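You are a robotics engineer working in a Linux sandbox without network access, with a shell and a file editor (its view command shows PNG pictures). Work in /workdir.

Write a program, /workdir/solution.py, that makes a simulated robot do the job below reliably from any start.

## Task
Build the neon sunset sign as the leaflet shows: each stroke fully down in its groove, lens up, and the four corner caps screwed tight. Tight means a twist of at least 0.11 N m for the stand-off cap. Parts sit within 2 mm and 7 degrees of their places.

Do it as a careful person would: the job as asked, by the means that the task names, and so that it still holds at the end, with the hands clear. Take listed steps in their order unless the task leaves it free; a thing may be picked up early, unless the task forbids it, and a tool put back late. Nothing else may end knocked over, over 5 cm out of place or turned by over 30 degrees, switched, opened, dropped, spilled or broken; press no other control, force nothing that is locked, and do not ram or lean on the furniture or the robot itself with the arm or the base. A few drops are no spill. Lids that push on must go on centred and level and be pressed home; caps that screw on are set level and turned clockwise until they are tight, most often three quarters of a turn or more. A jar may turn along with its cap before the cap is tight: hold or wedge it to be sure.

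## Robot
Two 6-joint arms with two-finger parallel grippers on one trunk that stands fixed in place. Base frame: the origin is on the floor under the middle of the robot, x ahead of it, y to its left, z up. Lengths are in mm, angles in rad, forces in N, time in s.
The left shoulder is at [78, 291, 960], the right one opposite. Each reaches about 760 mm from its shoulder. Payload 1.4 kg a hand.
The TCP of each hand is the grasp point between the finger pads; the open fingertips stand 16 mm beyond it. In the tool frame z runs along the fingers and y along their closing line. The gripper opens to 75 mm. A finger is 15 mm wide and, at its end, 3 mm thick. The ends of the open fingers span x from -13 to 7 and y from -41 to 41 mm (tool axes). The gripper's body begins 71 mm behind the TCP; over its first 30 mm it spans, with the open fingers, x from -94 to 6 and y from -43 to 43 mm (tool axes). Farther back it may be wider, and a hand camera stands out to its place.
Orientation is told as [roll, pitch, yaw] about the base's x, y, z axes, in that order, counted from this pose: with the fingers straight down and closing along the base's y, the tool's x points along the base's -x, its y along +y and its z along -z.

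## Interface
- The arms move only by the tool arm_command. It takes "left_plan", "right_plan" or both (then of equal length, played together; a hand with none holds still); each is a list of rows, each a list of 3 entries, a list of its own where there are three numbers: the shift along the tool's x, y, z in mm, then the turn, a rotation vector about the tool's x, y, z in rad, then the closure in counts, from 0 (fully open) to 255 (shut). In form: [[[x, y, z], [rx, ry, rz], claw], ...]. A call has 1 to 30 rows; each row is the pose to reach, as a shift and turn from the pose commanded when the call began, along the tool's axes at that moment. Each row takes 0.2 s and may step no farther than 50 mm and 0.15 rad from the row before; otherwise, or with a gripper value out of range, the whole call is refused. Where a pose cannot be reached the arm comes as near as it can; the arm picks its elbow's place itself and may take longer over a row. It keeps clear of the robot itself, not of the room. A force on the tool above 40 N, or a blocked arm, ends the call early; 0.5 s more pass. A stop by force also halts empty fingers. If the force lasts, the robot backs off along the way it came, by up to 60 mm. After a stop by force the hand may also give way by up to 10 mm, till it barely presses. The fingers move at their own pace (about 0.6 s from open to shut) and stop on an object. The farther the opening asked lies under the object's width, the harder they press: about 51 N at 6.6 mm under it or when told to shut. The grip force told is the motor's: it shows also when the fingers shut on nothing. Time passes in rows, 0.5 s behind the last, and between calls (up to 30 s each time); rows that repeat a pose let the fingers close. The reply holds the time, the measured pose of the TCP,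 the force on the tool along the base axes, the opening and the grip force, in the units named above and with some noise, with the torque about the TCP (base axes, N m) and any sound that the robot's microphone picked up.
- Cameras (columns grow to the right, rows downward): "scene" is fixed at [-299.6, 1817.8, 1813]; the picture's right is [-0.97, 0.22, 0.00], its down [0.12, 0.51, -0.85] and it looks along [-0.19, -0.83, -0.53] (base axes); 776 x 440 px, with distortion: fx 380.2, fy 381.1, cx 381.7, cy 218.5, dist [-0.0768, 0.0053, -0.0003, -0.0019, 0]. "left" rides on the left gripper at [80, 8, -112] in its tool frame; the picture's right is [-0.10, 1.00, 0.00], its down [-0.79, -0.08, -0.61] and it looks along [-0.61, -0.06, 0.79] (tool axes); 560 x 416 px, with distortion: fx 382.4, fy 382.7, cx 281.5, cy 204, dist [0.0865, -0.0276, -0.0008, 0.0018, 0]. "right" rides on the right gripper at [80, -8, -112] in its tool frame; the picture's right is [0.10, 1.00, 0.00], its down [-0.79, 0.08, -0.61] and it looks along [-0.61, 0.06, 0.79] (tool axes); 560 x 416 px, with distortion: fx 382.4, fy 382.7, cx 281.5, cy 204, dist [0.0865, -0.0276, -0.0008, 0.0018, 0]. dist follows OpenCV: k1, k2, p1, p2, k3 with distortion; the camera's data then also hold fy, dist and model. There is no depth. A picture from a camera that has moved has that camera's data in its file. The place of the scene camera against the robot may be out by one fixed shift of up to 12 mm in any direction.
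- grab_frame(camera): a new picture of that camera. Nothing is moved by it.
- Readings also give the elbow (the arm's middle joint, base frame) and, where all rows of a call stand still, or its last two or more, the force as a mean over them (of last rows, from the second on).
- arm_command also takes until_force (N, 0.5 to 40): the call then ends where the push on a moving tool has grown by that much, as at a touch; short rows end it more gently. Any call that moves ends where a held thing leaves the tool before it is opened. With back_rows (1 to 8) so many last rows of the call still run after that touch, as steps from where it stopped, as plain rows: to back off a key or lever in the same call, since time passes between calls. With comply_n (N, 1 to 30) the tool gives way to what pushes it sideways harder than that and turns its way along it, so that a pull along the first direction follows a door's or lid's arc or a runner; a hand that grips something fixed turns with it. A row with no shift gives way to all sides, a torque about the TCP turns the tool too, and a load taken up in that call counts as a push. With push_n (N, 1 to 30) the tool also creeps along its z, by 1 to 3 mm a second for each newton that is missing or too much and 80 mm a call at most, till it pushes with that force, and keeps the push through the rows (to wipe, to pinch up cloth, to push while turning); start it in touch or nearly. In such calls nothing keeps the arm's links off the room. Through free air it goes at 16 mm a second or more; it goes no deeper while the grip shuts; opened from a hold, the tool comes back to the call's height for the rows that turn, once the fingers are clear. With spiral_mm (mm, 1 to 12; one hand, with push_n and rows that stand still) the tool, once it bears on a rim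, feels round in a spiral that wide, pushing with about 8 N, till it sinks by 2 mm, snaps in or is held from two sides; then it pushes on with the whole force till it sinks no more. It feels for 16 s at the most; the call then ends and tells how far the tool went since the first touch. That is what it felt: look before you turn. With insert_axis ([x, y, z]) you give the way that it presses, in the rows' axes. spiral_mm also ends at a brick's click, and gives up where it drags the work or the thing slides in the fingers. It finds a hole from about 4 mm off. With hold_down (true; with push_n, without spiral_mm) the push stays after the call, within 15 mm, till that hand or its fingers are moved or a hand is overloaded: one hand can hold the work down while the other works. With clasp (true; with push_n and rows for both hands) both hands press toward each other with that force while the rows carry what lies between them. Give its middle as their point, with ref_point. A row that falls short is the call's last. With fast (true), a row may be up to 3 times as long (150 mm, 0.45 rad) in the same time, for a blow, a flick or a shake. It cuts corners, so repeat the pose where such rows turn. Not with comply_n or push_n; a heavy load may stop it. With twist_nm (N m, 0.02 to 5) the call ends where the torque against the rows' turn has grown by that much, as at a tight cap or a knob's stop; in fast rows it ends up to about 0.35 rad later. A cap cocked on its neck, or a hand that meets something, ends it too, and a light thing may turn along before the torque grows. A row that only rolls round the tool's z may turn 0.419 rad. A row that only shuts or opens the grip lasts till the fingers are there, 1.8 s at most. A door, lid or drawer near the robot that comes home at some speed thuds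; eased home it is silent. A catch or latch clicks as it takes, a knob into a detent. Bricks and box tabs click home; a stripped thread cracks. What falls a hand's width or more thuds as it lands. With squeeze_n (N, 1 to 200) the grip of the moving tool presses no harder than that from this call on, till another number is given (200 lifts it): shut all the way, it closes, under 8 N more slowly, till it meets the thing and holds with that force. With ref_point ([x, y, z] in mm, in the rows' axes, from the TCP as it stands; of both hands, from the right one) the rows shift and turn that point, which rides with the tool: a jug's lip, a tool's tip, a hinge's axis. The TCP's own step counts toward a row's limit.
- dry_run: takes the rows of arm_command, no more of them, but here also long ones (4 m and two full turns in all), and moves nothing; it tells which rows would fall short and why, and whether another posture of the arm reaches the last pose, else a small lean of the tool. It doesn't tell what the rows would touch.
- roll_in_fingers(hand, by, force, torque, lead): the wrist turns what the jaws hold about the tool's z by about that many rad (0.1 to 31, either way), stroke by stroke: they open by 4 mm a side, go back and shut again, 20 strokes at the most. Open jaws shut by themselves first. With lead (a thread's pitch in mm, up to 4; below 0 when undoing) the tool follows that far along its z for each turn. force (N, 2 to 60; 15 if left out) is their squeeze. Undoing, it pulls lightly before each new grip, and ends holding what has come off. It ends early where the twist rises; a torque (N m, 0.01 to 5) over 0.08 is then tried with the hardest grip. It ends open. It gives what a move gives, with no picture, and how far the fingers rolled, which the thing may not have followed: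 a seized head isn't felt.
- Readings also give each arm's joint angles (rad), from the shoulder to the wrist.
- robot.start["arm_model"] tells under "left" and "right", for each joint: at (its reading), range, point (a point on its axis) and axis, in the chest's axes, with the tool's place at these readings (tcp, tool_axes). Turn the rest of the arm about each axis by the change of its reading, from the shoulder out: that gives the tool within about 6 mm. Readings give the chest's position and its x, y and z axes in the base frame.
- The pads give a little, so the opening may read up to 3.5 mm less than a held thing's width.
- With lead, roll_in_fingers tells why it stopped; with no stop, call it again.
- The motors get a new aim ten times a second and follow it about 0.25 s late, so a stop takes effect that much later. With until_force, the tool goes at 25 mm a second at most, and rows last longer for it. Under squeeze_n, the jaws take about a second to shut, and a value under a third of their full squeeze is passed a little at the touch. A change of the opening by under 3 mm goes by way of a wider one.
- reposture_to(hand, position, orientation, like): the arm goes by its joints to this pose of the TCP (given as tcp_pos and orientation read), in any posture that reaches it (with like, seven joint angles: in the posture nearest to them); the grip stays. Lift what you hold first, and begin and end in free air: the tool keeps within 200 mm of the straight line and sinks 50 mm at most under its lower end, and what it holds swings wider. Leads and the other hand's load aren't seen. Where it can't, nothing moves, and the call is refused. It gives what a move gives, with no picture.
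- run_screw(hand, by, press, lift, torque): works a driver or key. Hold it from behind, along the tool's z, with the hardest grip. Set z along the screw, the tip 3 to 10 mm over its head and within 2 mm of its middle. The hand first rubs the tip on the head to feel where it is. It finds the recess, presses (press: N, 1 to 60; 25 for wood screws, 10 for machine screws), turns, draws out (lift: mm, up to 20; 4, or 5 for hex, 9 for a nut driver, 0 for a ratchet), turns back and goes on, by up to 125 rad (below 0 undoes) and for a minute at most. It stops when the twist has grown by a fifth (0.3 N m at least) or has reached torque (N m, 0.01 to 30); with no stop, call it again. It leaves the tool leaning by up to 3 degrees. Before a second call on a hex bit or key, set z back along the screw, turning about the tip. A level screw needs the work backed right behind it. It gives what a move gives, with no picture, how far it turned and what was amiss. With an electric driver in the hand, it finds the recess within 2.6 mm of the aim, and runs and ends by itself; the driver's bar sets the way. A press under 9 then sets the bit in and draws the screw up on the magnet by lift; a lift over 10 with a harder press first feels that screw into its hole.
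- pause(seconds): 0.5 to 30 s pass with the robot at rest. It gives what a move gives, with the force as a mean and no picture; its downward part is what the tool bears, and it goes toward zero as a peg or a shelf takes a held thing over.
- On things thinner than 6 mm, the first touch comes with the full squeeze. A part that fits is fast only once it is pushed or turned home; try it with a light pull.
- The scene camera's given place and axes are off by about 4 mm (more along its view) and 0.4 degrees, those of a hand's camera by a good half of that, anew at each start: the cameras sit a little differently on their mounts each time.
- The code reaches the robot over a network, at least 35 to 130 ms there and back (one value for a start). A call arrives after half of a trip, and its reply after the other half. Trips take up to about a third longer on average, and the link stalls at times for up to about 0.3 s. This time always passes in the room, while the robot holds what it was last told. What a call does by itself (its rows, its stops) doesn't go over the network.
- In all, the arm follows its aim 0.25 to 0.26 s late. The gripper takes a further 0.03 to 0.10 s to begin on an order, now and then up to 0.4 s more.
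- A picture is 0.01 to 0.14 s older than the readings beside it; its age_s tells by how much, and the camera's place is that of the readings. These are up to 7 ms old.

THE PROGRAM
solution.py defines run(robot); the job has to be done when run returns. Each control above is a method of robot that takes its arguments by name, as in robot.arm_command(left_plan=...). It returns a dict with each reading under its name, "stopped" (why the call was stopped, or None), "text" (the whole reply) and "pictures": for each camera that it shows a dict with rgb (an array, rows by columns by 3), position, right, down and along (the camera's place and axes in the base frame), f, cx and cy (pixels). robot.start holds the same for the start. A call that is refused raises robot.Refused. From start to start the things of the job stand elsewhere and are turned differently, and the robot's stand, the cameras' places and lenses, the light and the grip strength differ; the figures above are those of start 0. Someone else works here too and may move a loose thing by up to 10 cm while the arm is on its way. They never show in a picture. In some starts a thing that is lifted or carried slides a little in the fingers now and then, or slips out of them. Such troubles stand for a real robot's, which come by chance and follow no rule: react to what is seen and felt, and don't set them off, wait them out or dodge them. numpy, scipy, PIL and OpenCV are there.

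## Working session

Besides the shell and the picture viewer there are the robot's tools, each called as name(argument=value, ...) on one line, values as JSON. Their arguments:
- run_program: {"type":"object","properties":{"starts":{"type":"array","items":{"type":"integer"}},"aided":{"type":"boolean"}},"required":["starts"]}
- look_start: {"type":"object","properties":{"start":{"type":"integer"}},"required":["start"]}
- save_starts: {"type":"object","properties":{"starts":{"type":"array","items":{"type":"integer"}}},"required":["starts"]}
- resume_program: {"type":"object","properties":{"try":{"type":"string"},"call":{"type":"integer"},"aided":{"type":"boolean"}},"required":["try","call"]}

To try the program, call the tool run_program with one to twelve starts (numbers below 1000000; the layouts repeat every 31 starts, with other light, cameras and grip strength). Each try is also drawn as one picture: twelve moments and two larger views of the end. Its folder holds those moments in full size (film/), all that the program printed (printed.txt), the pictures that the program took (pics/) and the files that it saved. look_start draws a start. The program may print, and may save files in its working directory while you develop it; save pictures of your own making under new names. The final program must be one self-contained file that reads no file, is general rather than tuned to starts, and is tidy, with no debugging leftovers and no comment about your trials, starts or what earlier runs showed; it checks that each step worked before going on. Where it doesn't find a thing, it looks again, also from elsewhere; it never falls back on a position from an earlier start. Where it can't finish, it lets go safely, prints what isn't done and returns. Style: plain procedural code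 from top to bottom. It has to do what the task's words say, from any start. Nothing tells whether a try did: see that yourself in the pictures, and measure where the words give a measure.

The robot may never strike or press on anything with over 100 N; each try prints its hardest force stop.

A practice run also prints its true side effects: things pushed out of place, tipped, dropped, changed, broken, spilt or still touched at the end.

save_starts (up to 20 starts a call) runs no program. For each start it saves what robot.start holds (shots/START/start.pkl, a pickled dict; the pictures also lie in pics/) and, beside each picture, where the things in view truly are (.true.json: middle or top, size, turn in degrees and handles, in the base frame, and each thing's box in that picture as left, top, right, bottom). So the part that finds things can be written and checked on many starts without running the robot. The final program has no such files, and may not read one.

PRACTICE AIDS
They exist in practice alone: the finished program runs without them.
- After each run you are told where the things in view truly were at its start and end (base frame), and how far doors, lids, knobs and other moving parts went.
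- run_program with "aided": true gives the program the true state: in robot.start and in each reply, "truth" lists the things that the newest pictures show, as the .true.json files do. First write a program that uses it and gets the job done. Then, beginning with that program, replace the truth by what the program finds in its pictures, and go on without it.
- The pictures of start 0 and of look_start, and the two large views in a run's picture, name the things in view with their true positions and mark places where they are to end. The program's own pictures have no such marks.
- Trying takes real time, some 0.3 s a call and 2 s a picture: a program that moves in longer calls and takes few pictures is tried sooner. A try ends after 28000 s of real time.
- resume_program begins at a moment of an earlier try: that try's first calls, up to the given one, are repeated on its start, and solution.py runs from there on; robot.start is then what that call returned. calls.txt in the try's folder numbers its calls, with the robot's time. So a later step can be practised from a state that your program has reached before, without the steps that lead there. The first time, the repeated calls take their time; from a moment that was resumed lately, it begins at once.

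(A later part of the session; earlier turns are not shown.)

View /workdir/runs/020_start19/film.png

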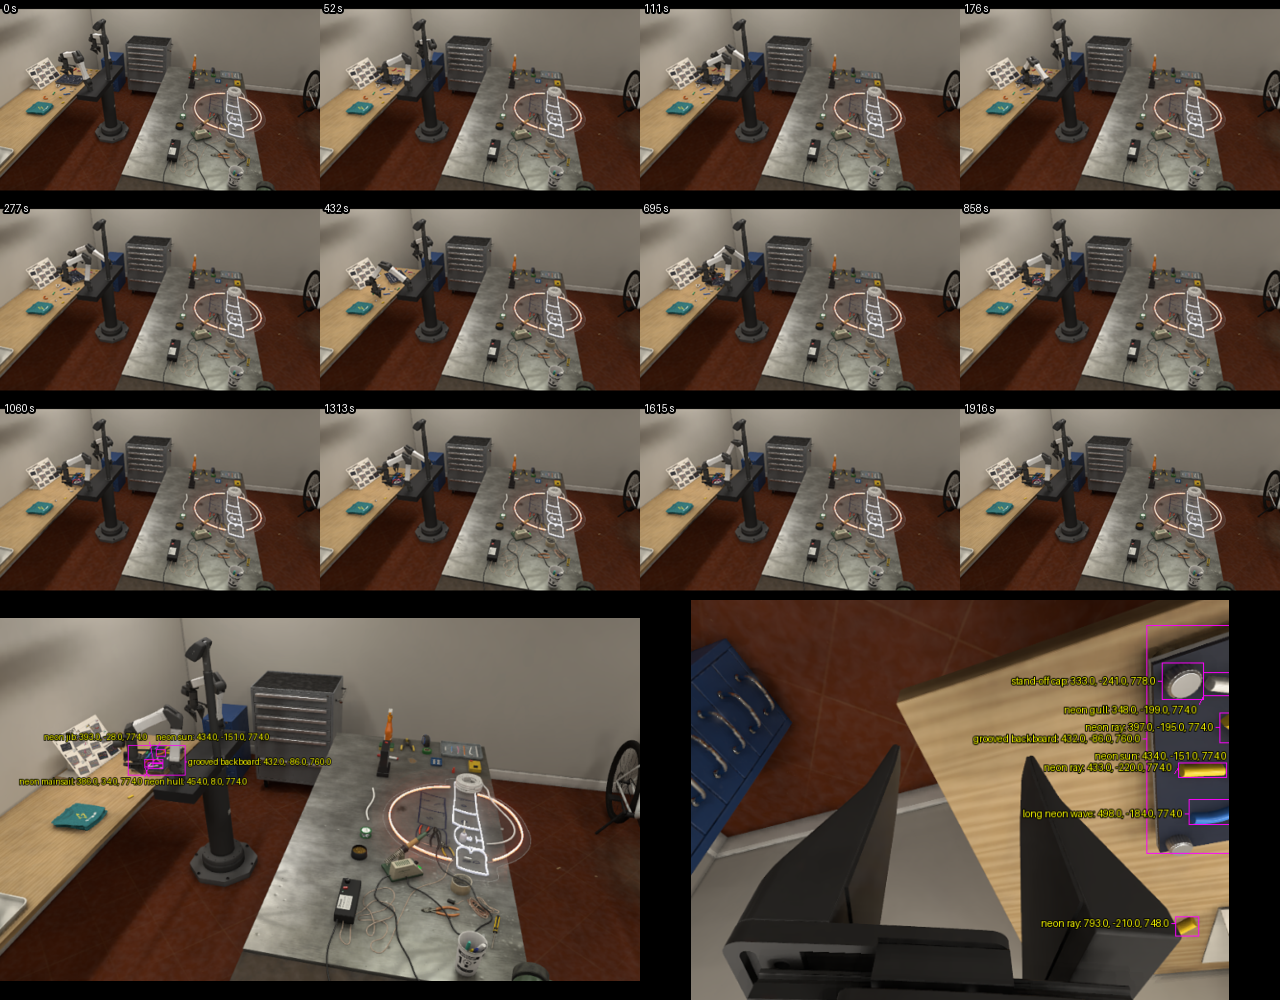

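```bash
cd /workdir/runs; grep -n "things" 020_start19/log.txt | cut -c1-900; awk '/GROOVE 4 /,/GROOVE 6 /' 020_start19/log.txt | grep -v "settle\|  board" | cut -c1-230 | head -70
```

```text
21:[96 c64 v29] things [('cap', [357.0, 141.0], 0.8, 4), ('cap', [434.0, 110.0], 0.8, 9), ('cap', [464.0, -259.0], 0.87, 7), ('cap', [610.0, -233.0], 0.68, 7), ('gull', [357.0, -276.0], 0.71, 4), ('gull', [372.0, 207.0], 0.78, 6), ('hull', [665.0, -384.0], 0.82, 2), ('jib', [559.0, -353.0], 0.94, 3), ('long wave', [392.0, 282.0], 0.73, 4), ('long wave', [472.0, -373.0], 0.67, 5), ('long wave', [513.0, 179.0], 0.76, 9), ('mainsail', [625.0, 129.0], 0.82, 9), ('ray', [321.0, -413.0], 0.91, 2), ('ray', [332.0, 467.0], 0.94, 2), ('ray', [407.0, -413.0], 0.91, 4), ('ray', [425.0, 371.0], 0.92, 3), ('ray', [786.0, -209.0], 0.91, 1), ('short wave', [416.0, -244.0], 0.9, 6), ('short wave', [562.0, 301.0], 0.87, 4), ('sun', [603.0, 417.0], 0.88, 2)]
[482 c292 v86] GROOVE 4 ray
[482 c292 v86] PLAN ray ('left', 1.3, [332.0, 467.0, 740.0], 'tilt', 0, 'skew', 0, [340.0, 16.0])
[488 c295 v87]   take_in ray [('ray', [345.0, 427.0, 740.0], 0.42)]
[488 c295 v87] SEARCH ray [332.3, 467.02, 740.0]
[490 c297 v88]   take_in ray [('fallen ray', [359.0, 372.0, 740.0], 0.96)]
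[490 c297 v88] PLAN ray None
[496 c300 v89]   locate (699, 0.97, [504.7, -149.2, 770.2], 134.9, 0.2) [([512.0, -151.0], 135.0)]
[496 c300 v89] ARRANGE [504.71, -149.18] 134.89 [429.71, -89.18] 94.89
[496 c300 v89] AWAY gull [356.55, -275.93] [388.0, -416.0]
[500 c302 v90]   refit gull [-0.36, -0.95, 0.02] 0.33 47 0.77 0.55
[501 c304 v91]   refit gull [-0.03, 1.29, 0.14] 0.05 46 0.75 0.53
[504 c306 v91] closed 6.9 53.1 level 740.17 miss [-0.9, 0.36, 0.42]
[504 c307 v92]   grip ([0.1, 0.2, 0.0], 0.39, 1.01) ([0.2, 0.2, -0.0], 0.42, 0.97)
[504 c307 v92]   shown 0.84 None 
[507 c309 v93]   grip ([0.2, 0.3, 0.0], 0.45, 1.04) ([0.5, 0.3, -0.1], 0.45, 0.95)
[507 c309 v93]   shown 0.86 0.84 
[509 c310 v93] DOWN gull [-0.63, 0.84, -0.7]
[513 c313 v93] AWAY long wave [472.37, -372.83] [484.0, -416.0]
[517 c315 v94]   refit long wave [0.57, -2.42, -0.4] -0.25 45 0.58 0.85
[519 c317 v95]   refit long wave [-1.12, 1.84, -0.04] 0.0 39 0.57 0.78
[522 c319 v95] closed 7.3 52.7 level 739.56 miss [-0.2, -0.22, 0.92]
[522 c320 v96]   grip ([0.1, 0.1, -0.0], 0.44, 0.98) ([0.5, 0.1, -0.0], 0.46, 0.9)
[522 c320 v96]   shown 0.83 None 
[525 c322 v97]   grip ([-0.0, 0.2, -0.0], 0.54, 0.82) ([0.1, 0.1, 0.0], 0.56, 0.79)
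[525 c322 v97]   shown 0.77 0.83 
[527 c323 v97] DOWN long wave [-0.66, -0.3, -1.21]
[532 c326 v97] AWAY jib [387.59, -344.36] [316.0, -392.0]
[534 c328 v98]   refit jib [-0.19, -0.11, -0.15] -0.22 85 0.89 0.4
[535 c330 v99]   refit jib [0.88, 0.17, 0.01] 0.33 78 0.9 0.41
[538 c332 v99] closed 7.0 53.2 level 739.85 miss [0.75, 0.49, -0.5]
[538 c333 v100]   grip ([0.1, 0.2, -0.0], 0.94, 0.41) ([0.1, 0.2, -0.1], 0.95, 0.38)
[538 c333 v100]   shown 0.94 None 
[541 c335 v101]   grip ([0.1, 0.2, -0.0], 0.89, 0.41) ([0.1, 0.2, -0.1], 0.87, 0.39)
[541 c335 v101]   shown 0.9 0.94 
[543 c336 v101] DOWN jib [-0.9, -0.37, -0.12]
[548 c339 v101] PULL 2 right [-69.63, 27.87, 0.0] tilt 8
[557 c344 v102]   pulled 5.1 [-76.11, 27.91, -0.39] [5.2, -1.2, 2.6]
[557 c344 v102]   foreseen [464.65, -117.48] 123.61
[564 c349 v103]   locate (783, 0.96, [473.0, -118.4, 770.1], 121.8, 0.1) [([480.0, -121.0], 122.0)]
[564 c349 v103] PULL 2 right [-69.28, 28.74, 0.0] tilt 8
[574 c354 v104]   pulled 5.3 [-81.09, 28.93, 0.13] [4.0, -1.1, 4.2]
[574 c354 v104]   foreseen [433.51, -95.17] 108.74
[581 c359 v105]   locate (755, 0.96, [436.7, -98.4, 770.2], 108.4, 0.1) [([444.0, -101.0], 108.0)]
[581 c359 v105] PULL 2 right [-47.22, 25.69, 0.0] tilt 0
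[591 c364 v106]   pulled 5.2 [-64.73, 25.56, 0.89] [4.6, -2.9, 3.0]
[591 c364 v106]   foreseen [404.48, -84.81] 97.64
[598 c369 v107]   locate (712, 0.96, [404.3, -85.2, 770.6], 98.0, 0.1) [([411.0, -89.0], 98.0)]
[598 c369 v107] PULL 3 right [33.1, 2.62, 0.0] tilt 8
[607 c373 v109]   locate (707, 0.96, [404.7, -86.8, 770.6], 97.9, 0.0) [([411.0, -89.0], 98.0)]
[616 c377 v111]   locate (708, 0.95, [404.8, -87.1, 770.5], 97.9, 0.1) [([411.0, -89.0], 98.0)]
[627 c382 v112]   pulled 5.3 [39.25, 7.69, 0.11] [-3.2, -1.7, -0.2]
[627 c382 v112]   foreseen [430.04, -88.75] 92.57
[636 c387 v113]   locate (695, 0.98, [425.1, -89.9, 770.5], 91.8, 0.0) [([432.0, -92.0], 92.0)]
[636 c387 v113] PLAN ray None
[636 c387 v113] FAILED 4
[636 c387 v113] GROOVE 5 ray
[636 c387 v113] PLAN ray None
[638 c389 v114]   locate (691, 0.96, [425.8, -89.3, 770.2], 91.9, 0.1) [([432.0, -92.0], 92.0)]
[638 c389 v114] ARRANGE [425.77, -89.26] 91.88 [425.77, -89.26] 91.88
[638 c389 v114] FAILED 5
[638 c389 v114] GROOVE 6 hull
```

```bash
cd /workdir/runs; awk '/STUD 3/,/STUD 0/' 020_start8/log.txt | grep -v "settle\|C near" | cut -c1-220 | head -130
```

```text
[1176 c684 v183] STUD 3
[1176 c684 v183] PLAN cap ('right', 1.7, [435.0, -439.0, 740.0], 'tilt', 15, 'skew', 0, '')
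[1185 c689 v184]   refit cap [0.22, 0.9, 0.34] -0.0 40 1.0 0.2
[1187 c691 v185]   refit cap [-0.08, -0.18, 0.36] -0.0 39 0.98 0.21
[1191 c694 v185] closed 21.1 51.2 level 740.7 miss [-0.9, -0.69, 1.13]
[1191 c695 v186]   grip ([0.5, -0.1, 0.0], 0.69, 0.57) ([0.7, -0.0, 0.1], 0.93, 0.28)
[1191 c695 v186]   shown 0.6 None 
[1194 c697 v187]   grip ([0.4, 0.0, 0.0], 0.23, 1.21) ([1.3, 0.0, 0.1], 0.87, 0.45)
[1194 c697 v187]   shown 0.82 0.6 
[1194 c697 v187]   board [2.2, 0.93, -1.19] [-0.12, 0.13, -0.1] 62 0.6
[1198 c699 v187]   C tap [11.52, -1.31, 4.52]
[1200 c700 v187]   C final [16.95, -2.29, 1.07]
[1200 c700 v187] NOT ON
[1203 c703 v188]   grip ([0.4, -0.0, 0.0], 0.57, 0.83) ([1.0, 0.0, 0.1], 0.7, 0.67)
[1203 c703 v188]   shown 0.77 0.6 
[1203 c703 v188]   board [-0.46, 2.27, -1.32] [-0.17, 0.15, 0.08] 62 0.72
[1208 c705 v188]   C tap [10.91, 1.23, 7.91]
[1214 c708 v188]   C tap [3.05, -0.21, 10.84]
[1219 c711 v188]   C tap [3.96, 1.01, 10.8]
[1225 c714 v188]   C tap [7.26, 0.76, 11.02]
[1230 c717 v188]   C tap [4.99, -0.09, 10.69]
[1236 c720 v188]   C tap [6.25, 1.31, 10.86]
[1242 c723 v188]   C tap [8.8, 0.65, 11.07]
[1247 c726 v188]   C tap [6.95, 0.89, 10.61]
[1253 c729 v188]   C tap [-0.14, 8.32, 7.4]
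[1254 c730 v188] NOT ON
[1258 c733 v189]   grip ([0.6, -0.0, 0.0], 0.97, 0.49) ([0.8, -0.0, 0.1], 0.93, 0.25)
[1258 c733 v189]   shown 0.59 0.6 
[1260 c734 v189] DOWN cap [-0.98, -0.01, -0.14]
[1264 c737 v189] PLAN cap ('right', 1.7, [483.0, -320.0, 740.0], 'tilt', 15, 'skew', 0, '')
[1270 c739 v190]   refit cap [0.33, 1.95, 0.37] 0.0 34 0.85 0.57
[1271 c741 v191]   refit cap [-0.37, 0.29, 0.39] 0.0 36 0.9 0.6
[1274 c743 v191] closed 21.9 50.7 level 740.75 miss [-0.16, -0.03, 0.36]
[1274 c744 v192]   grip ([0.1, -0.1, 0.0], 0.79, 0.48) ([-0.0, -0.1, 0.0], 0.91, 0.39)
[1274 c744 v192]   shown 0.6 None 
[1278 c746 v193]   grip ([0.3, -0.0, 0.0], 0.71, 0.7) ([0.6, -0.0, 0.1], 0.79, 0.59)
[1278 c746 v193]   shown 0.77 0.6 
[1278 c746 v193]   board [0.17, 0.08, -1.53] [-0.17, 0.13, 0.16] 65 0.71
[1283 c748 v193]   C tap [5.78, 0.62, 11.63]
[1288 c751 v193]   C tap [5.74, 1.18, 11.29]
[1294 c754 v193]   C tap [4.4, -0.03, 11.32]
[1300 c757 v193]   C tap [5.4, 0.81, 12.05]
[1305 c760 v193]   C tap [6.1, 2.19, 11.32]
[1311 c763 v193]   C tap [3.2, -1.49, 11.39]
[1316 c766 v193]   C tap [3.13, 1.53, 11.52]
[1322 c769 v193]   C tap [6.59, -1.07, 11.26]
[1327 c772 v193]   C tap [7.21, 4.49, 8.16]
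[1328 c773 v193] NOT ON
[1332 c776 v194]   grip ([0.3, -0.1, 0.0], 0.7, 0.73) ([0.5, -0.0, 0.1], 0.82, 0.58)
[1332 c776 v194]   shown 0.81 0.6 
[1332 c776 v194]   board [0.06, -1.36, -1.19] [-0.12, 0.05, -0.2] 71 0.7
[1337 c778 v194]   C tap [9.96, 1.44, 7.04]
[1338 c779 v194]   C final [12.16, 0.68, 1.57]
[1338 c779 v194] NOT ON
[1344 c782 v195]   grip ([0.2, -0.1, 0.0], 0.88, 0.42) ([0.1, -0.1, 0.1], 0.91, 0.39)
[1344 c782 v195]   shown 0.59 0.6 
[1346 c783 v195] DOWN cap [-0.69, 0.31, 0.25]
[1350 c786 v195] PLAN cap ('right', 1.7, [483.0, -296.0, 740.0], 'tilt', 15, 'skew', 0, '')
[1354 c788 v196]   refit cap [0.51, -0.68, 0.56] 0.0 39 0.98 0.41
[1355 c790 v197]   refit cap [-1.96, 0.31, 0.13] 0.0 39 0.98 0.35
[1358 c792 v197] closed 21.9 50.4 level 740.69 miss [0.62, -0.22, 0.26]
[1358 c793 v198]   grip ([-0.1, -0.1, -0.0], 0.91, 0.41) ([-0.3, -0.1, 0.0], 0.94, 0.34)
[1358 c793 v198]   shown 0.58 None 
[1360 c795 v199]   grip ([0.1, 0.0, 0.0], 0.76, 0.64) ([0.2, 0.0, 0.1], 0.88, 0.55)
[1360 c795 v199]   shown 0.74 0.58 
[1360 c795 v199]   board [-0.78, 0.98, -1.55] [-0.2, 0.14, -0.07] 68 0.75
[1365 c797 v199]   C tap [3.36, -0.94, 11.06]
[1371 c800 v199]   C tap [5.89, 2.22, 11.42]
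[1376 c803 v199]   C tap [4.06, 0.84, 11.45]
[1382 c806 v199]   C tap [4.48, -1.07, 11.48]
[1388 c809 v199]   C tap [6.55, 0.67, 11.59]
[1393 c812 v199]   C tap [8.14, 3.93, 8.46]
[1399 c815 v199]   C tap [-0.91, -0.71, 11.19]
[1404 c818 v199]   C tap [8.1, 2.91, 10.91]
[1410 c821 v199]   C tap [8.22, 3.77, 9.68]
[1411 c822 v199] NOT ON
[1414 c825 v200]   grip ([0.1, -0.0, 0.0], 0.73, 0.64) ([0.3, -0.0, 0.1], 0.82, 0.57)
[1414 c825 v200]   shown 0.78 0.58 
[1414 c825 v200]   board [0.41, -1.72, -1.23] [-0.07, 0.09, -0.03] 68 0.66
[1419 c827 v200]   C tap [9.98, -1.53, 5.89]
[1421 c828 v200]   C final [12.91, -0.05, 2.16]
[1421 c828 v200] NOT ON
[1425 c831 v201]   grip ([-0.0, -0.0, -0.0], 1.0, 0.34) ([-0.2, -0.0, 0.0], 0.97, 0.29)
[1425 c831 v201]   shown 0.56 0.58 
[1427 c832 v201] DOWN cap [-2.47, 0.27, 0.21]
[1431 c835 v201] PLAN cap ('right', 1.9, [575.0, -381.0, 740.0], 'tilt', 15, 'skew', 0, '')
[1433 c837 v202]   refit cap [1.59, -0.12, 0.43] 0.0 37 0.92 0.42
[1435 c839 v203]   refit cap [-0.69, 0.07, 0.38] 0.0 39 0.98 0.44
[1441 c844 v203] closed 21.7 50.6 level 740.81 miss [2.12, -1.53, 1.71]
[1441 c845 v204]   grip ([0.4, -0.1, 0.0], 0.62, 0.7) ([0.6, -0.1, -0.0], 0.84, 0.46)
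[1441 c845 v204]   shown 0.61 None 
[1444 c847 v205]   grip ([0.4, -0.0, 0.0], 0.45, 0.98) ([1.1, 0.0, 0.1], 0.88, 0.5)
[1444 c847 v205]   shown 0.71 0.61 
[1444 c847 v205]   board [-1.22, 0.25, -1.74] [-0.17, 0.18, -0.2] 68 0.71
[1448 c849 v205]   C tap [3.31, 0.45, 11.69]
[1454 c852 v205]   C tap [2.12, -0.69, 11.87]
[1460 c855 v205]   C tap [8.83, 2.02, 12.07]
[1465 c858 v205]   C tap [-1.18, 0.17, 11.31]
[1471 c861 v205]   C tap [1.27, 1.26, 11.59]
[1476 c864 v205]   C tap [9.59, 0.91, 11.73]
[1482 c867 v205]   C tap [3.23, 0.67, 11.72]
[1487 c870 v205]   C tap [6.43, 0.89, 12.19]
[1493 c873 v205]   C tap [2.5, -2.95, 11.56]
[1494 c874 v205] NOT ON
[1497 c877 v206]   grip ([0.3, -0.0, 0.0], 0.56, 0.88) ([1.1, 0.0, 0.1], 0.79, 0.58)
[1497 c877 v206]   shown 0.7 0.61 
[1497 c877 v206]   board [0.05, 0.9, -1.41] [-0.16, 0.17, 0.05] 67 0.69
[1502 c879 v206]   C tap [6.26, 1.38, 11.6]
[1508 c882 v206]   C tap [0.26, 0.57, 11.77]
[1513 c885 v206]   C tap [5.52, -0.18, 11.47]
[1519 c888 v206]   C tap [1.58, -1.47, 11.79]
[1524 c891 v206]   C tap [-2.26, -3.29, 6.82]
[1526 c892 v206]   C final [-2.01, -4.24, 6.15]
[1530 c896 v207]   board [1.19, -0.75, -0.11] [0.06, 0.01, -0.07] 81 0.73
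[1530 c896 v207]   cap height True (np.float64(1.2), np.float64(0.42)) ('neon mainsail', [472.0, -164.0, 774.0], -92.0, 0, [766.0, 781.0])
[1533 c898 v208]   board [-2.39, -0.82, 1.71] [-0.02, 0.19, -0.02] 57 0.72
[1533 c898 v208]   cap height True (np.float64(4.1), np.float64(0.72)) ('neon mainsail', [472.0, -164.0, 774.0], -92.0, 0, [766.0, 781.0])
[1533 c898 v208] TURNING 3 right [8.0, 148.97]
[1537 c900 v209]   board [-1.1, 1.93, 0.51] [-0.0, -0.14, 0.37] 89 0.37
[1540 c902 v210]   locate (428, 0.91, [438.6, -43.3, 770.9], -91.4, 0.2) [([433.0, -43.0], -92.0)]
[1544 c904 v211]   board [0.16, 1.75, 0.43] [-0.0, -0.14, -0.02] 81 0.33
[1546 c906 v212]   locate (420, 0.9, [438.8, -43.3, 770.5], -91.4, 0.2) [([433.0, -43.0], -92.0)]
[1550 c908 v213]   board [0.05, 1.84, 0.67] [-0.02, -0.15, 0.1] 95 0.39
[1560 c911 v213] TURN True 148.68 0.0 [-0.83, -0.01, 0.92] 22.0 32.8
[1573 c916 v213] TURN True 148.72 148.68 [-0.15, 0.23, -0.1] 22.3 29.8
[1586 c921 v213] TURN True 148.74 297.41 [-0.4, 0.84, 2.82] 22.0 30.0
[1590 c924 v214]   board [-2.44, 2.83, 0.28] [-0.02, -0.05, -0.55] 30 0.29
[1590 c924 v214]   cap ('neon mainsail', [472.0, -164.0, 774.0], -92.0, 0, [766.0, 781.0]) [([432.0, -43.0], -92.0)]
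[1602 c928 v214] TURN True 148.51 446.15 [0.22, 0.14, -2.04] 21.9 29.3
[1614 c933 v214] TURN True 147.87 594.66 [1.22, -1.13, 2.56] 22.0 30.6
```

```bash
cd /workdir/runs; awk '/STUD 3/,/STUD 0/' 020_start8/log.txt | grep "C near\|C tap\|NOT ON" | cut -c1-120 | paste - - | head -24;  echo; awk '/STUD 3/,/STUD 0/' 020_start23/log.txt | grep "C near\|C tap\| board\|grip\|PLAN\|TURNING" | cut -c1-120 | paste - - | head -24; echo;  awk '/STUD 0/,/STUD 1/' 020_start19/log.txt | grep "C near\|C tap\| board\|grip\|PLAN\|TURNING" | cut -c1-120 | paste - - | head -24
```

```text
[1195 c698 v187]   C near 0.0 0.0 [-3.48, -0.05, 10.9]	[1198 c699 v187]   C tap [11.52, -1.31, 4.52]
[1200 c700 v187] NOT ON	[1205 c704 v188]   C near 0.0 0.0 [-0.96, -0.45, 11.96]
[1208 c705 v188]   C tap [10.91, 1.23, 7.91]	[1210 c707 v188]   C near 0.0 0.0 [4.42, 0.88, 10.81]
[1214 c708 v188]   C tap [3.05, -0.21, 10.84]	[1216 c710 v188]   C near 0.0 0.0 [-2.53, 0.16, 11.22]
[1219 c711 v188]   C tap [3.96, 1.01, 10.8]	[1222 c713 v188]   C near 0.0 0.0 [-3.0, -0.45, 13.47]
[1225 c714 v188]   C tap [7.26, 0.76, 11.02]	[1227 c716 v188]   C near 0.0 0.0 [0.44, 0.35, 12.49]
[1230 c717 v188]   C tap [4.99, -0.09, 10.69]	[1233 c719 v188]   C near 0.0 0.0 [0.78, -1.04, 11.58]
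[1236 c720 v188]   C tap [6.25, 1.31, 10.86]	[1238 c722 v188]   C near 0.0 0.0 [-1.98, 0.15, 12.15]
[1242 c723 v188]   C tap [8.8, 0.65, 11.07]	[1244 c725 v188]   C near 0.0 0.0 [0.58, -0.35, 12.02]
[1247 c726 v188]   C tap [6.95, 0.89, 10.61]	[1250 c728 v188]   C near 0.0 0.0 [-0.73, -0.46, 12.23]
[1253 c729 v188]   C tap [-0.14, 8.32, 7.4]	[1254 c730 v188] NOT ON
[1280 c747 v193]   C near 0.0 0.0 [-0.49, 0.4, 13.25]	[1283 c748 v193]   C tap [5.78, 0.62, 11.63]
[1285 c750 v193]   C near 0.0 0.0 [3.84, 0.74, 11.53]	[1288 c751 v193]   C tap [5.74, 1.18, 11.29]
[1291 c753 v193]   C near 0.0 0.0 [-3.97, 0.35, 11.66]	[1294 c754 v193]   C tap [4.4, -0.03, 11.32]
[1296 c756 v193]   C near 0.0 0.0 [0.64, 0.35, 12.14]	[1300 c757 v193]   C tap [5.4, 0.81, 12.05]
[1302 c759 v193]   C near 0.0 0.0 [-0.88, 0.0, 12.25]	[1305 c760 v193]   C tap [6.1, 2.19, 11.32]
[1308 c762 v193]   C near 0.0 0.0 [2.7, 0.73, 12.03]	[1311 c763 v193]   C tap [3.2, -1.49, 11.39]
[1313 c765 v193]   C near 0.0 0.0 [-2.92, -2.5, 12.94]	[1316 c766 v193]   C tap [3.13, 1.53, 11.52]
[1319 c768 v193]   C near 0.0 0.0 [-0.03, 2.01, 12.75]	[1322 c769 v193]   C tap [6.59, -1.07, 11.26]
[1324 c771 v193]   C near 0.0 0.0 [0.39, -2.49, 12.44]	[1327 c772 v193]   C tap [7.21, 4.49, 8.16]
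[1328 c773 v193] NOT ON	[1333 c777 v194]   C near 0.0 0.0 [-1.67, 0.61, 12.04]
[1337 c778 v194]   C tap [9.96, 1.44, 7.04]	[1338 c779 v194] NOT ON
[1362 c796 v199]   C near 0.0 0.0 [-0.32, -0.37, 12.19]	[1365 c797 v199]   C tap [3.36, -0.94, 11.06]
[1368 c799 v199]   C near 0.0 0.0 [2.19, -0.24, 11.31]	[1371 c800 v199]   C tap [5.89, 2.22, 11.42]

[1138 c638 v163] PLAN cap ('right', 1.6, [467.0, -312.0, 740.0], 'tilt', 8, 'skew', 0, '')	[1149 c646 v166]   grip ([0.2, 0.0, 0.0], 0.81, 0.59) ([0.2, -0.0, -0.0], 0.78, 0.49)
[1151 c648 v167]   grip ([0.4, 0.0, 0.0], 0.61, 0.72) ([0.8, 0.1, 0.1], 0.85, 0.47)	[1151 c648 v167]   board [-0.63, 4.96, -0.82] [-0.09, 0.05, 0.34] 43 0.67
[1153 c649 v167]   C near 0.0 0.0 [0.27, -1.17, 12.04]	[1156 c650 v167]   C tap [-0.03, -0.31, 10.45]
[1158 c652 v167]   C near 0.5 1.0 [0.76, -0.52, 11.44]	[1162 c653 v167]   C tap [1.28, -0.92, 11.33]
[1165 c655 v167]   C near 0.0 1.5 [0.18, 1.04, 11.43]	[1168 c656 v167]   C tap [1.65, 1.46, 11.03]
[1170 c658 v167]   C near -1.0 1.0 [-1.32, 0.87, 11.64]	[1174 c659 v167]   C tap [0.64, 0.17, 10.84]
[1176 c661 v167]   C near -1.5 0.5 [-3.41, 0.62, 11.75]	[1179 c662 v167]   C tap [0.06, -0.19, 10.85]
[1182 c664 v167]   C near -1.5 1.0 [-0.95, 0.59, 12.35]	[1185 c665 v167]   C tap [6.6, 3.47, 11.44]
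[1187 c667 v167]   C near -1.5 1.0 [-1.07, 2.72, 14.44]	[1191 c668 v167]   C tap [4.03, 1.15, 11.14]
[1193 c670 v167]   C near -1.5 1.0 [-2.5, 0.7, 12.05]	[1196 c671 v167]   C tap [3.74, 0.01, 10.64]
[1199 c673 v167]   C near -1.5 1.0 [-0.69, 0.89, 13.04]	[1202 c674 v167]   C tap [0.45, 0.07, 11.64]
[1206 c678 v168]   grip ([0.4, 0.1, 0.0], 0.64, 0.68) ([0.7, 0.0, 0.1], 0.85, 0.47)	[1206 c678 v168]   board [0.42, -1.1, -0.98] [-0.08, 0.05, -0.07] 56 0.76
[1208 c679 v168]   C near 0.0 0.0 [-1.55, 1.2, 12.6]	[1211 c680 v168]   C tap [-0.63, 0.44, 11.2]
[1214 c682 v168]   C near 1.0 -0.5 [2.65, -0.16, 12.78]	[1217 c683 v168]   C tap [4.42, -0.0, 10.79]
[1220 c685 v168]   C near 1.0 -0.5 [1.88, -0.55, 11.6]	[1223 c686 v168]   C tap [4.28, -1.18, 10.69]
[1225 c688 v168]   C near 1.0 -0.5 [-0.81, -0.22, 12.4]	[1228 c689 v168]   C tap [1.49, -2.63, 11.3]
[1231 c691 v168]   C near 1.0 0.0 [1.21, -1.61, 11.39]	[1234 c692 v168]   C tap [1.55, -1.2, 11.0]
[1236 c694 v168]   C near 1.0 1.0 [0.94, -0.36, 13.19]	[1240 c695 v168]   C tap [3.59, 0.4, 10.79]
[1242 c697 v168]   C near 1.0 1.0 [1.74, 0.28, 11.79]	[1245 c698 v168]   C tap [1.35, 3.83, 11.58]
[1248 c700 v168]   C near -1.0 -1.0 [-1.18, 2.0, 11.69]	[1251 c701 v168]   C tap [3.23, -1.89, 10.92]
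[1254 c703 v168]   C near -1.0 -1.0 [-2.24, -0.76, 12.72]	[1257 c704 v168]   C tap [-2.28, -1.85, 7.03]
[1263 c709 v169]   board [0.51, 1.76, 0.08] [0.01, -0.04, 0.11] 58 0.73	[1265 c711 v170]   board [-1.64, -1.9, 1.36] [0.02, 0.11, -0.01] 67 0.8
[1265 c711 v170] TURNING 3 right [0.0, 148.97]	[1269 c713 v171]   board [-0.7, 0.21, 0.91] [-0.09, -0.08, -0.54] 59 0.37
[1275 c717 v173]   board [-0.51, -1.89, 1.11] [-0.01, -0.08, -1.3] 54 0.33	[1282 c721 v175]   board [1.03, -0.86, 1.0] [-0.05, -0.04, -0.21] 66 0.38

[1127 c666 v186] PLAN cap ('right', 1.9, [357.0, 141.0, 740.0], 'tilt', 22, 'skew', 0, '')	[1145 c679 v188] PLAN cap ('right', 1.9, [357.0, 138.0, 741.0], 'tilt', 22, 'skew', 0, '')
[1152 c686 v191]   grip ([0.6, 0.0, 0.0], 0.52, 0.87) ([1.0, 0.0, 0.1], 0.87, 0.45)	[1156 c688 v192]   grip None ([2.1, 0.0, 0.1], 0.8, 0.53)
[1156 c688 v192]   board [1.08, 0.0, -0.55] [0.02, 0.12, 0.12] 64 0.78	[1157 c689 v192]   C near 0.0 0.0 [-2.33, -0.49, 11.91]
[1161 c690 v192]   C tap [-2.78, -0.19, 7.72]	[1163 c692 v192]   C near 0.0 0.0 [-2.42, -0.39, 8.62]
[1166 c693 v192]   C tap [-2.3, -0.09, 8.42]	[1169 c695 v192]   C near 0.5 0.0 [-2.31, 0.01, 8.91]
[1172 c696 v192]   C tap [-2.03, -1.32, 8.02]	[1174 c698 v192]   C near 0.5 0.0 [-1.59, -0.43, 9.01]
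[1178 c699 v192]   C tap [-1.32, -0.35, 8.71]	[1180 c701 v192]   C near 1.0 0.0 [-0.5, 0.06, 12.28]
[1183 c702 v192]   C tap [-0.56, 0.5, 8.7]	[1186 c704 v192]   C near 1.0 -0.5 [0.38, -0.25, 12.18]
[1189 c705 v192]   C tap [0.63, -1.03, 8.78]	[1192 c707 v192]   C near 1.0 1.0 [1.43, 0.16, 12.55]
[1195 c708 v192]   C tap [0.81, 1.68, 8.76]	[1197 c710 v192]   C near 2.0 0.0 [1.85, 0.15, 13.04]
[1200 c711 v192]   C tap [12.36, 1.36, 14.18]	[1203 c713 v192]   C near 2.0 0.0 [9.23, 2.21, 17.51]
[1206 c714 v192]   C tap [9.69, 2.42, 13.31]	[1211 c718 v193]   grip None ([2.2, 0.0, 0.1], 0.77, 0.51)
[1211 c718 v193]   board [3.3, -0.17, -0.04] [0.01, 0.11, 0.63] 65 0.8	[1212 c719 v193]   C near 0.0 0.0 [-3.23, 0.29, 11.37]
[1216 c720 v193]   C tap [-2.84, 0.17, 6.89]	[1222 c725 v194]   board [1.14, 0.76, 0.86] [0.11, -0.01, 0.28] 83 0.91
[1222 c725 v194] TURNING 0 right [8.0, 148.97]	[1226 c727 v195]   board [-0.03, 1.58, 0.76] [-0.05, -0.07, -0.1] 141 0.74
[1263 c743 v196]   board [-0.73, -0.71, 0.44] [-0.02, 0.0, -0.13] 58 0.59	[1302 c760 v197]   board [0.1, 0.53, 0.37] [-0.05, -0.04, 0.12] 67 0.62
[1340 c775 v198]   board [-1.89, 0.15, -0.11] [0.01, 0.04, -0.21] 64 0.62	[1359 c787 v199]   board [0.06, -2.43, 0.03] [0.16, 0.03, -0.28] 146 0.71
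```

```bash
cd /workdir/dev; cat ld.py; cat src/p2_board.py
```

```text
import lib,glob,pickle,cv2,numpy as np,json,re,copy
from lib import *
from sheet import sheet
np.set_printoptions(linewidth=200,suppress=True)
lib.log=lambda *a: print(*[np.round(x, 2).tolist() if isinstance(x, (np.ndarray, float, np.floating)) else x for x in a])
def load(run):
    d=glob.glob(f'/workdir/runs/{run}')[0]
    D=pickle.load(open(d+'/dump.pkl','rb'))
    D['files']=[f for f in sorted(glob.glob(d+'/pics/*.png'),key=lambda f:int(f.split('/')[-1].split('_')[0])) if '/000_' not in f]
    ARM.clear(); ARM.update(copy.deepcopy(D['arm'])); WORLD.clear(); WORLD.update(copy.deepcopy(D['world'])); D['dir']=d
    return D
def getview(D,i,final=False):
    v=D['views'][i]; pic=dict(v['picture']); pic['rgb']=cv2.imread(D['files'][i])[...,::-1]
    if not final:
        s=copy.deepcopy(v['state']); ARM.update(s['arm']); WORLD.update(s['world'])
    w=make_view(v['hand'],pic,v['joints'],v['width']); w['n']=i
    return w
def bgr(view): return view['rgb'][...,::-1].copy()
def crop(view,c,r,z,gamma=1.0):
    M=np.array([[z,0,-z*(c[0]-r[0])],[0,z,-z*(c[1]-r[1])]],float)
    im=cv2.warpAffine(bgr(view),M,(int(2*r[0]*z),int(2*r[1]*z)),flags=cv2.INTER_CUBIC)
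    im=(255*(im/255.)**gamma).astype(np.uint8)
    return im,lambda p:(np.asarray(p)-np.array(c)+r)*z
def dots(im,P,col=(0,255,255),r=1):
    for p in np.reshape(P,(-1,2)):
        if abs(p).max()<5000: cv2.circle(im,(int(p[0]*8),int(p[1]*8)),int(r*8),col,-1,cv2.LINE_AA,3)
def draw(im,v,kind,T,f=lambda p:p,col=(0,255,255),r=1,sunk=False):
    rel=inverse(v['camera'])@T; p,d,a,b=(SUNK_CREASES if sunk else CREASES)[kind].transpose(1,0,2); s=inverse(rel)[:3,3]-p
    dots(im,f(to_pixels(v,apply(rel,p[((a*s).sum(1)>0)!=((b*s).sum(1)>0)]))),col,r)
KN={'neon sun':'sun','neon ray':'ray','neon hull':'hull','neon mainsail':'mainsail','neon jib':'jib','long neon wave':'long wave','short neon wave':'short wave','neon gull':'gull','stand-off cap':'cap'}
def truth(s):
    th={}
    for c in ['scene','left','right']:
        for t in json.load(open(f'/workdir/shots/{int(s)%31}/pics/000_{c}.true.json'))['things']: th[(t['name'],tuple(t['centre']))]=t
    return list(th.values())
def show(D,idx,cols=4,scale=0.85,zoom=None):
    ims=[]
    for i in idx:
        im=cv2.imread(D['files'][i])
        if zoom: im=cv2.resize(im[max(0,150-zoom*3//4):150+zoom*3//4,280-zoom:280+zoom],None,fx=280/zoom,fy=280/zoom,interpolation=cv2.INTER_CUBIC)
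        cv2.putText(im,'v%d'%i,(5,im.shape[0]-8),0,0.7,(0,255,255),2); ims.append(im)
    sheet(ims,cols,scale=scale)

# ---------------------------------------------------------------- pictures

def make_view(hand, picture, joints, width):
    """A hand camera's picture with its lens and with the camera's pose by the calibration."""
    rgb = np.ascontiguousarray(picture['rgb'])
    view = {
        'hand': hand, 'joints': joints, 'width': width, 'rgb': rgb,
        'smooth': cv2.GaussianBlur(rgb.astype(np.float32), (0, 0), 0.6),
        'lens': np.array([[picture['f'], 0, picture['cx']],
                          [0, picture.get('fy', picture['f']), picture['cy']], [0, 0, 1]]),
        'dist': np.array(picture.get('dist', np.zeros(5)), float),
        'camera': true_pose(hand, joints) @ true_mount(hand),
    }
    view['free'] = free_of_hand(view)
    return view


def to_pixels(view, points):
    """The pixels of points that are given in the camera's frame."""
    depth = np.maximum(points[..., 2], 1e-3)
    x, y = points[..., 0] / depth, points[..., 1] / depth
    k1, k2, p1, p2, k3 = view['dist']
    r2 = np.minimum(x * x + y * y, 2.0)
    radial = 1 + r2 * (k1 + r2 * (k2 + r2 * k3))
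    x, y = np.clip(x, -5, 5), np.clip(y, -5, 5)
    lens = view['lens']
    return np.stack([lens[0, 0] * (x * radial + 2 * p1 * x * y + p2 * (r2 + 2 * x * x)) + lens[0, 2],
                     lens[1, 1] * (y * radial + p1 * (r2 + 2 * y * y) + 2 * p2 * x * y) + lens[1, 2]], -1)


def project(view, points, camera=None):
    return to_pixels(view, apply(inverse(view['camera'] if camera is None else camera), points))


def on_level(view, pixels, height):
    """Where the lines of sight through these pixels meet the level at this height."""
    flat = cv2.undistortPoints(np.asarray(pixels, float).reshape(-1, 1, 2), view['lens'], view['dist'])
    sight = np.c_[flat[:, 0], np.ones(len(flat))] @ view['camera'][:3, :3].T
    eye = view['camera'][:3, 3]
    return eye + sight * ((height - eye[2]) / np.minimum(sight[:, 2], -1e-3))[:, None]


def at_pixels(mask, pixels):
    """A mask's values at these pixels; False outside of the picture."""
    x, y = np.rint(pixels[..., 0]).astype(int), np.rint(pixels[..., 1]).astype(int)
    inside = (x >= 0) & (y >= 0) & (x < mask.shape[1]) & (y < mask.shape[0])
    return inside & (mask[np.clip(y, 0, mask.shape[0] - 1), np.clip(x, 0, mask.shape[1] - 1)] > 0)


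def sample(image, pixels):
    """A picture's values at a two-dimensional array of pixels."""
    pixels = pixels.astype(np.float32)
    return cv2.remap(image, pixels[..., 0], pixels[..., 1], cv2.INTER_LINEAR, borderMode=cv2.BORDER_REPLICATE)


def fill_hull(mask, pixels):
    cv2.fillConvexPoly(mask, cv2.convexHull(np.int32(np.rint(pixels * 16))), 1, shift=4)


# A finger's cross-sections from its tip back: z, front x, back x, thickness.
FINGER = np.array([[16, 5.7, -5, 3.0], [-3, 5.7, -19, 5.5], [-18, 5.7, -30, 10.5], [-45, 6, -55, 21.0],
                   [-62, 6, -80, 25.0], [-72, 6, -94, 25.0]])
BODY_ROW = 320


def finger_points(width, side):
    return np.array([[[x, side * (0.507 * width + y), z] for x in (front, back) for y in (0, thick)]
                     for z, front, back, thick in FINGER])


def free_of_hand(view):
    """The pixels that the hand itself doesn't hide."""
    hidden = np.zeros(view['rgb'].shape[:2], np.uint8)
    for side in (1, -1):
        pixels = project(view, finger_points(view['width'], side), true_mount(view['hand']))
        for near, far in zip(pixels, pixels[1:]):
            fill_hull(hidden, np.vstack([near, far]))
    hidden[BODY_ROW:] = 1
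    margin = 7 if len(ARM[view['hand']]['sights']) >= 5 else 21
    free = 1 - cv2.dilate(hidden, np.ones((margin, margin), np.uint8))
    free[:2], free[:, :2], free[:, -2:] = 0, 0, 0
    return free


def peaks(strength, offsets, reach):
    """For each row of edge strengths the offset of the best edge, and that edge's strength."""
    best = np.argmax(strength * np.exp(-0.5 * (offsets / reach) ** 2), 1)
    inner = (best > 0) & (best < len(offsets) - 1)
    best, rows = np.clip(best, 1, len(offsets) - 2), np.arange(len(best))
    before, top, after = strength[rows, best - 1], strength[rows, best], strength[rows, best + 1]
    fine = np.clip(0.5 * (before - after) / np.minimum(before - 2 * top + after, -1e-6), -1, 1)
    return offsets[best] + fine * (offsets[1] - offsets[0]), top * inner


def robust_step(jacobian, misses, scale, stiffness=0.0, pull=0.0):
    """A least-squares step that disregards outliers, and the information behind it."""
    step = np.zeros(jacobian.shape[1])
    for _ in range(5):
        weights = 1 / (1 + ((misses + jacobian @ step) / scale) ** 2)
        information = jacobian.T @ (weights[:, None] * jacobian)
        step = -np.linalg.solve(information + stiffness + 1e-6 * np.eye(len(step)),
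                                jacobian.T @ (weights * misses) + pull)
    return step, information


def edge_jacobian(view, relative, points, normals):
    """How pixels move along their normals as the points' frame shifts and turns in itself."""
    base = to_pixels(view, apply(relative, points))
    steps = np.diag([0.1] * 3 + [0.001] * 3)
    moved = [to_pixels(view, apply(relative @ pose(s[:3], s[3:]), points)) for s in steps]
    return np.stack([((m - base) * normals).sum(1) / s.sum() for m, s in zip(moved, steps)], 1)


# ---------------------------------------------------------------- the board

def board_outline(eye):
    """The board's edges that show from this place: points, outward normals, and +1 where the inside is brighter."""
    slope = ((eye[:2] - EDGE_POINTS) * EDGE_NORMALS).sum(1) / eye[2]
    empty, wall = (EDGE_OWNERS >= 0) & ~np.isin(EDGE_OWNERS, list(WORLD['filled'])), np.abs(slope) * GROOVE_DEPTH
    floor = empty & (wall < 2 * GROOVE_HALF_WIDTH - 2.5)
    # A groove has a bright floor and dark walls; of the board's rim only the far side is sharp.
    sorts = [(floor & (slope >= 0), 0, 1), (floor & (slope < 0), -GROOVE_DEPTH, 1),
             (empty & (slope < 0) & (wall > 3), 0, -1), (empty & (slope > 0) & (wall > 2 * GROOVE_HALF_WIDTH), 0, -1),
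             ((EDGE_OWNERS < 0) & (slope < 0), 0, -1)]
    points, normals, signs = (np.concatenate(column) for column in zip(*[
        (np.c_[EDGE_POINTS[chosen], np.full(chosen.sum(), z)], EDGE_NORMALS[chosen], np.full(chosen.sum(), sign))
        for chosen, z, sign in sorts]))
    return points, np.c_[normals, np.zeros(len(normals))], signs


def measure_board(view, relative, reach, free):
    """Board edges in the picture: their points, pixel normals and how far off they lie."""
    points, outward, signs = board_outline(inverse(relative)[:3, 3])
    pixels = to_pixels(view, apply(relative, points))
    tangents = to_pixels(view, apply(relative, points + np.cross(outward, [0, 0, 0.5]))) - pixels
    normals = unit(tangents[:, ::-1] * [1, -1])
    scale = ((to_pixels(view, apply(relative, points + outward)) - pixels) * normals).sum(1)
    seen = (apply(relative, points)[:, 2] > 30) & at_pixels(free, pixels) & (np.abs(scale) > 0.5)
    if seen.sum() < 5:
        return None
    points, pixels, normals = points[seen], pixels[seen], (normals * np.sign(scale)[:, None])[seen]
    offsets = np.arange(-reach - 1, reach + 1.01, 0.5)
    profile = np.sqrt(sample(view['smooth'], pixels[:, None] + normals[:, None] * offsets[:, None]).mean(2))
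    off, strength = peaks((profile[:, :-2] - profile[:, 2:]) * signs[seen, None], offsets[1:-1], reach)
    found = strength > 0.28
    return points[found], normals[found], off[found], seen.sum()


ANYWHERE = np.diag([0.002] * 3 + [100.0] * 3)


def fit_board(view, relative, reaches=(8, 5, 3, 2, 2), stiffness=None):
    """Refines the board's pose in the camera's frame by its edges and its strokes; None if unseen."""
    bare, moved, strokes = view['free'].copy(), np.zeros(6), []
    for groove in sorted(WORLD['filled'], key=lambda groove: norm((relative @ seat_of(groove))[:3, 3])):
        strokes.append((GROOVES[groove][0], seat_of(groove), bare.copy()))
        bare[silhouette(view, GROOVES[groove][0], view['camera'] @ relative @ seat_of(groove), 3) > 0] = 0
    for reach in reaches:
        edges = measure_board(view, relative, reach, bare)
        found = [(*edges, np.ones(len(edges[0])))] if edges else []
        for kind, seat, free in strokes:
            edges = measure_thing(view, kind, relative @ seat, reach + 1, free, sunk=True)
            if edges:
                # A stroke has some play in its groove, which counts for more from close by.
                play = 1 + 220 / norm(apply(relative @ seat, edges[0][::2]))
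                found.append((apply(seat, edges[0][::2]), edges[1][::2], edges[2][::2], edges[3] / 2, play))
        if sum(len(edges[0]) for edges in found) < 15:
            return None
        points, normals, off, play = (np.concatenate([edges[k] for edges in found]) for k in (0, 1, 2, 4))
        jacobian, off = edge_jacobian(view, relative, points, normals) / play[:, None], off / play
        step, information = robust_step(jacobian, -off, max(reach / 5, 0.6), ANYWHERE if stiffness is None else stiffness,
                                        0 if stiffness is None else stiffness @ moved)
        relative, moved = relative @ pose(step[:3], step[3:]), moved + step
    hits = int((np.abs(jacobian @ step - off) < 0.8).sum())
    return {'relative': relative, 'information': information, 'hits': hits,
            'share': hits / sum(edges[3] for edges in found)}


def groove_template(yaw):
    image = np.zeros((140, 140), np.float32)
    for groove, (kind, *_) in enumerate(GROOVES):
        line = apply(pose(turn=(0, 0, yaw)) @ seat_of(groove), MESHES[kind][:, 5])[:, :2]
        cv2.polylines(image, [np.int32((line + 210) / 3 * 8)], False, 1, 2, shift=3)
    image = cv2.GaussianBlur(image, (0, 0), 1.2)
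    return image - cv2.GaussianBlur(image, (0, 0), 4)


def search_board(view, middle, span, yaws):
    """Looks for the grooves' pattern within span of a place, at these yaws."""
    run = np.arange(-span - 210, span + 210, 3.0)
    x, y = np.meshgrid(middle[0] + run, middle[1] + run)
    begun = bool(WORLD['filled'])
    pixels = project(view, np.dstack([x, y, np.full_like(x, BOARD_Z + 3 * begun)]))
    above = (np.max if begun else np.min)(sample(view['smooth'], pixels), 2)
    ground = cv2.morphologyEx(above, cv2.MORPH_OPEN, np.ones((6 + 2 * begun,) * 2, np.uint8))
    ridges = np.clip((above - ground) / (ground + 10), 0, 0.8) * at_pixels(view['free'], pixels)
    guesses = []
    for yaw in yaws:
        _, score, _, (col, row) = cv2.minMaxLoc(
            cv2.matchTemplate(ridges.astype(np.float32), groove_template(yaw), cv2.TM_CCORR))
        guesses.append((score, x[0, col] + 210, y[row, 0] + 210, yaw))
    fits = [fit_board(view, inverse(view['camera']) @ flat_pose(x, y, BOARD_Z, yaw), (12, 10, 8, 6, 4, 3, 2, 2))
            for _, x, y, yaw in sorted(guesses, reverse=True)[:6]]
    return max(filter(sound_fit, fits), key=lambda fit: fit['hits'], default=None)


def sound_fit(fit):
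    return fit is not None and fit['hits'] >= 60 and fit['share'] > 0.5


# ---------------------------------------------------------------- calibration

def record_board(view, fit):
    """Keeps a sight of the board for the calibration."""
    middle = apply(inverse(fit['relative']) @ inverse(MOUNT[view['hand']]), TIP)
    carry = np.eye(6)
    carry[:3, 3:] = -np.cross(np.eye(3), middle)
    spread = (carry @ np.linalg.inv(fit['information'] / 0.5 ** 2 + 1e-6 * np.eye(6)) @ carry.T
              + np.diag([0.6 ** 2] * 3 + [0.002 ** 2] * 3))
    ARM[view['hand']]['sights'].append({'joints': view['joints'], 'relative': fit['relative'] @ pose(middle),
                                        'middle': middle, 'whiten': np.linalg.inv(np.linalg.cholesky(spread))})


def stacked(records):
    return {key: np.array([record[key] for record in records]) for key in records[0]} if records else None


def softened(misses, scale):
    return (misses / (1 + (misses ** 2).sum(1, keepdims=True) / scale) ** 0.25).ravel()


def calibrate(marks=()):
    """Fits both arms' errors and the board's place to the sights of the board and of loose things."""
    count = len(ERROR_SPREAD)
    sights = {hand: stacked(ARM[hand]['sights']) for hand in HANDS}
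    marks = {hand: stacked([mark for mark in marks if mark['hand'] == hand]) for hand in HANDS}

    def misses(x):
        from_board = inverse(flat_pose(x[-3], x[-2], BOARD_Z, x[-1] / 200))
        out, places, things = [x[:-3]], [], []
        for hand, errors in zip(HANDS, x[:-3].reshape(2, count) * ERROR_SPREAD):
            mount = true_mount(hand, errors)
            if sights[hand]:
                gap = from_board @ true_pose(hand, sights[hand]['joints'], errors) @ mount @ sights[hand]['relative']
                miss = np.c_[gap[:, :3, 3] - sights[hand]['middle'], Rotation.from_matrix(gap[:, :3, :3]).as_rotvec()]
                out.append(softened(np.einsum('nij,nj->ni', sights[hand]['whiten'], miss), 40))
            if marks[hand]:
                cameras = true_pose(hand, marks[hand]['joints'], errors) @ mount
                eyes, lines = cameras[:, :3, 3], np.einsum('nij,nj->ni', cameras[:, :3, :3], marks[hand]['line'])
                places += list(eyes + lines * ((marks[hand]['height'] - eyes[:, 2]) / lines[:, 2])[:, None])
                things += list(marks[hand]['thing'])
        if places:
            same = np.equal.outer(things, things)
            out.append(softened((places - same @ places / same.sum(1)[:, None])[:, :2] / 1.2, 6))
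        return np.concatenate(out)

    board = WORLD['board']
    start = np.r_[ARM['left']['errors'] / ERROR_SPREAD, ARM['right']['errors'] / ERROR_SPREAD,
                  board[:2, 3], 200 * yaw_of(board)]
    x = least_squares(misses, start, max_nfev=8).x
    for hand, errors in zip(HANDS, x[:-3].reshape(2, count) * ERROR_SPREAD):
        ARM[hand]['errors'] = errors
    WORLD['board'] = flat_pose(x[-3], x[-2], BOARD_Z, x[-1] / 200)
    WORLD['misses'] = misses(x)  #DBG
```

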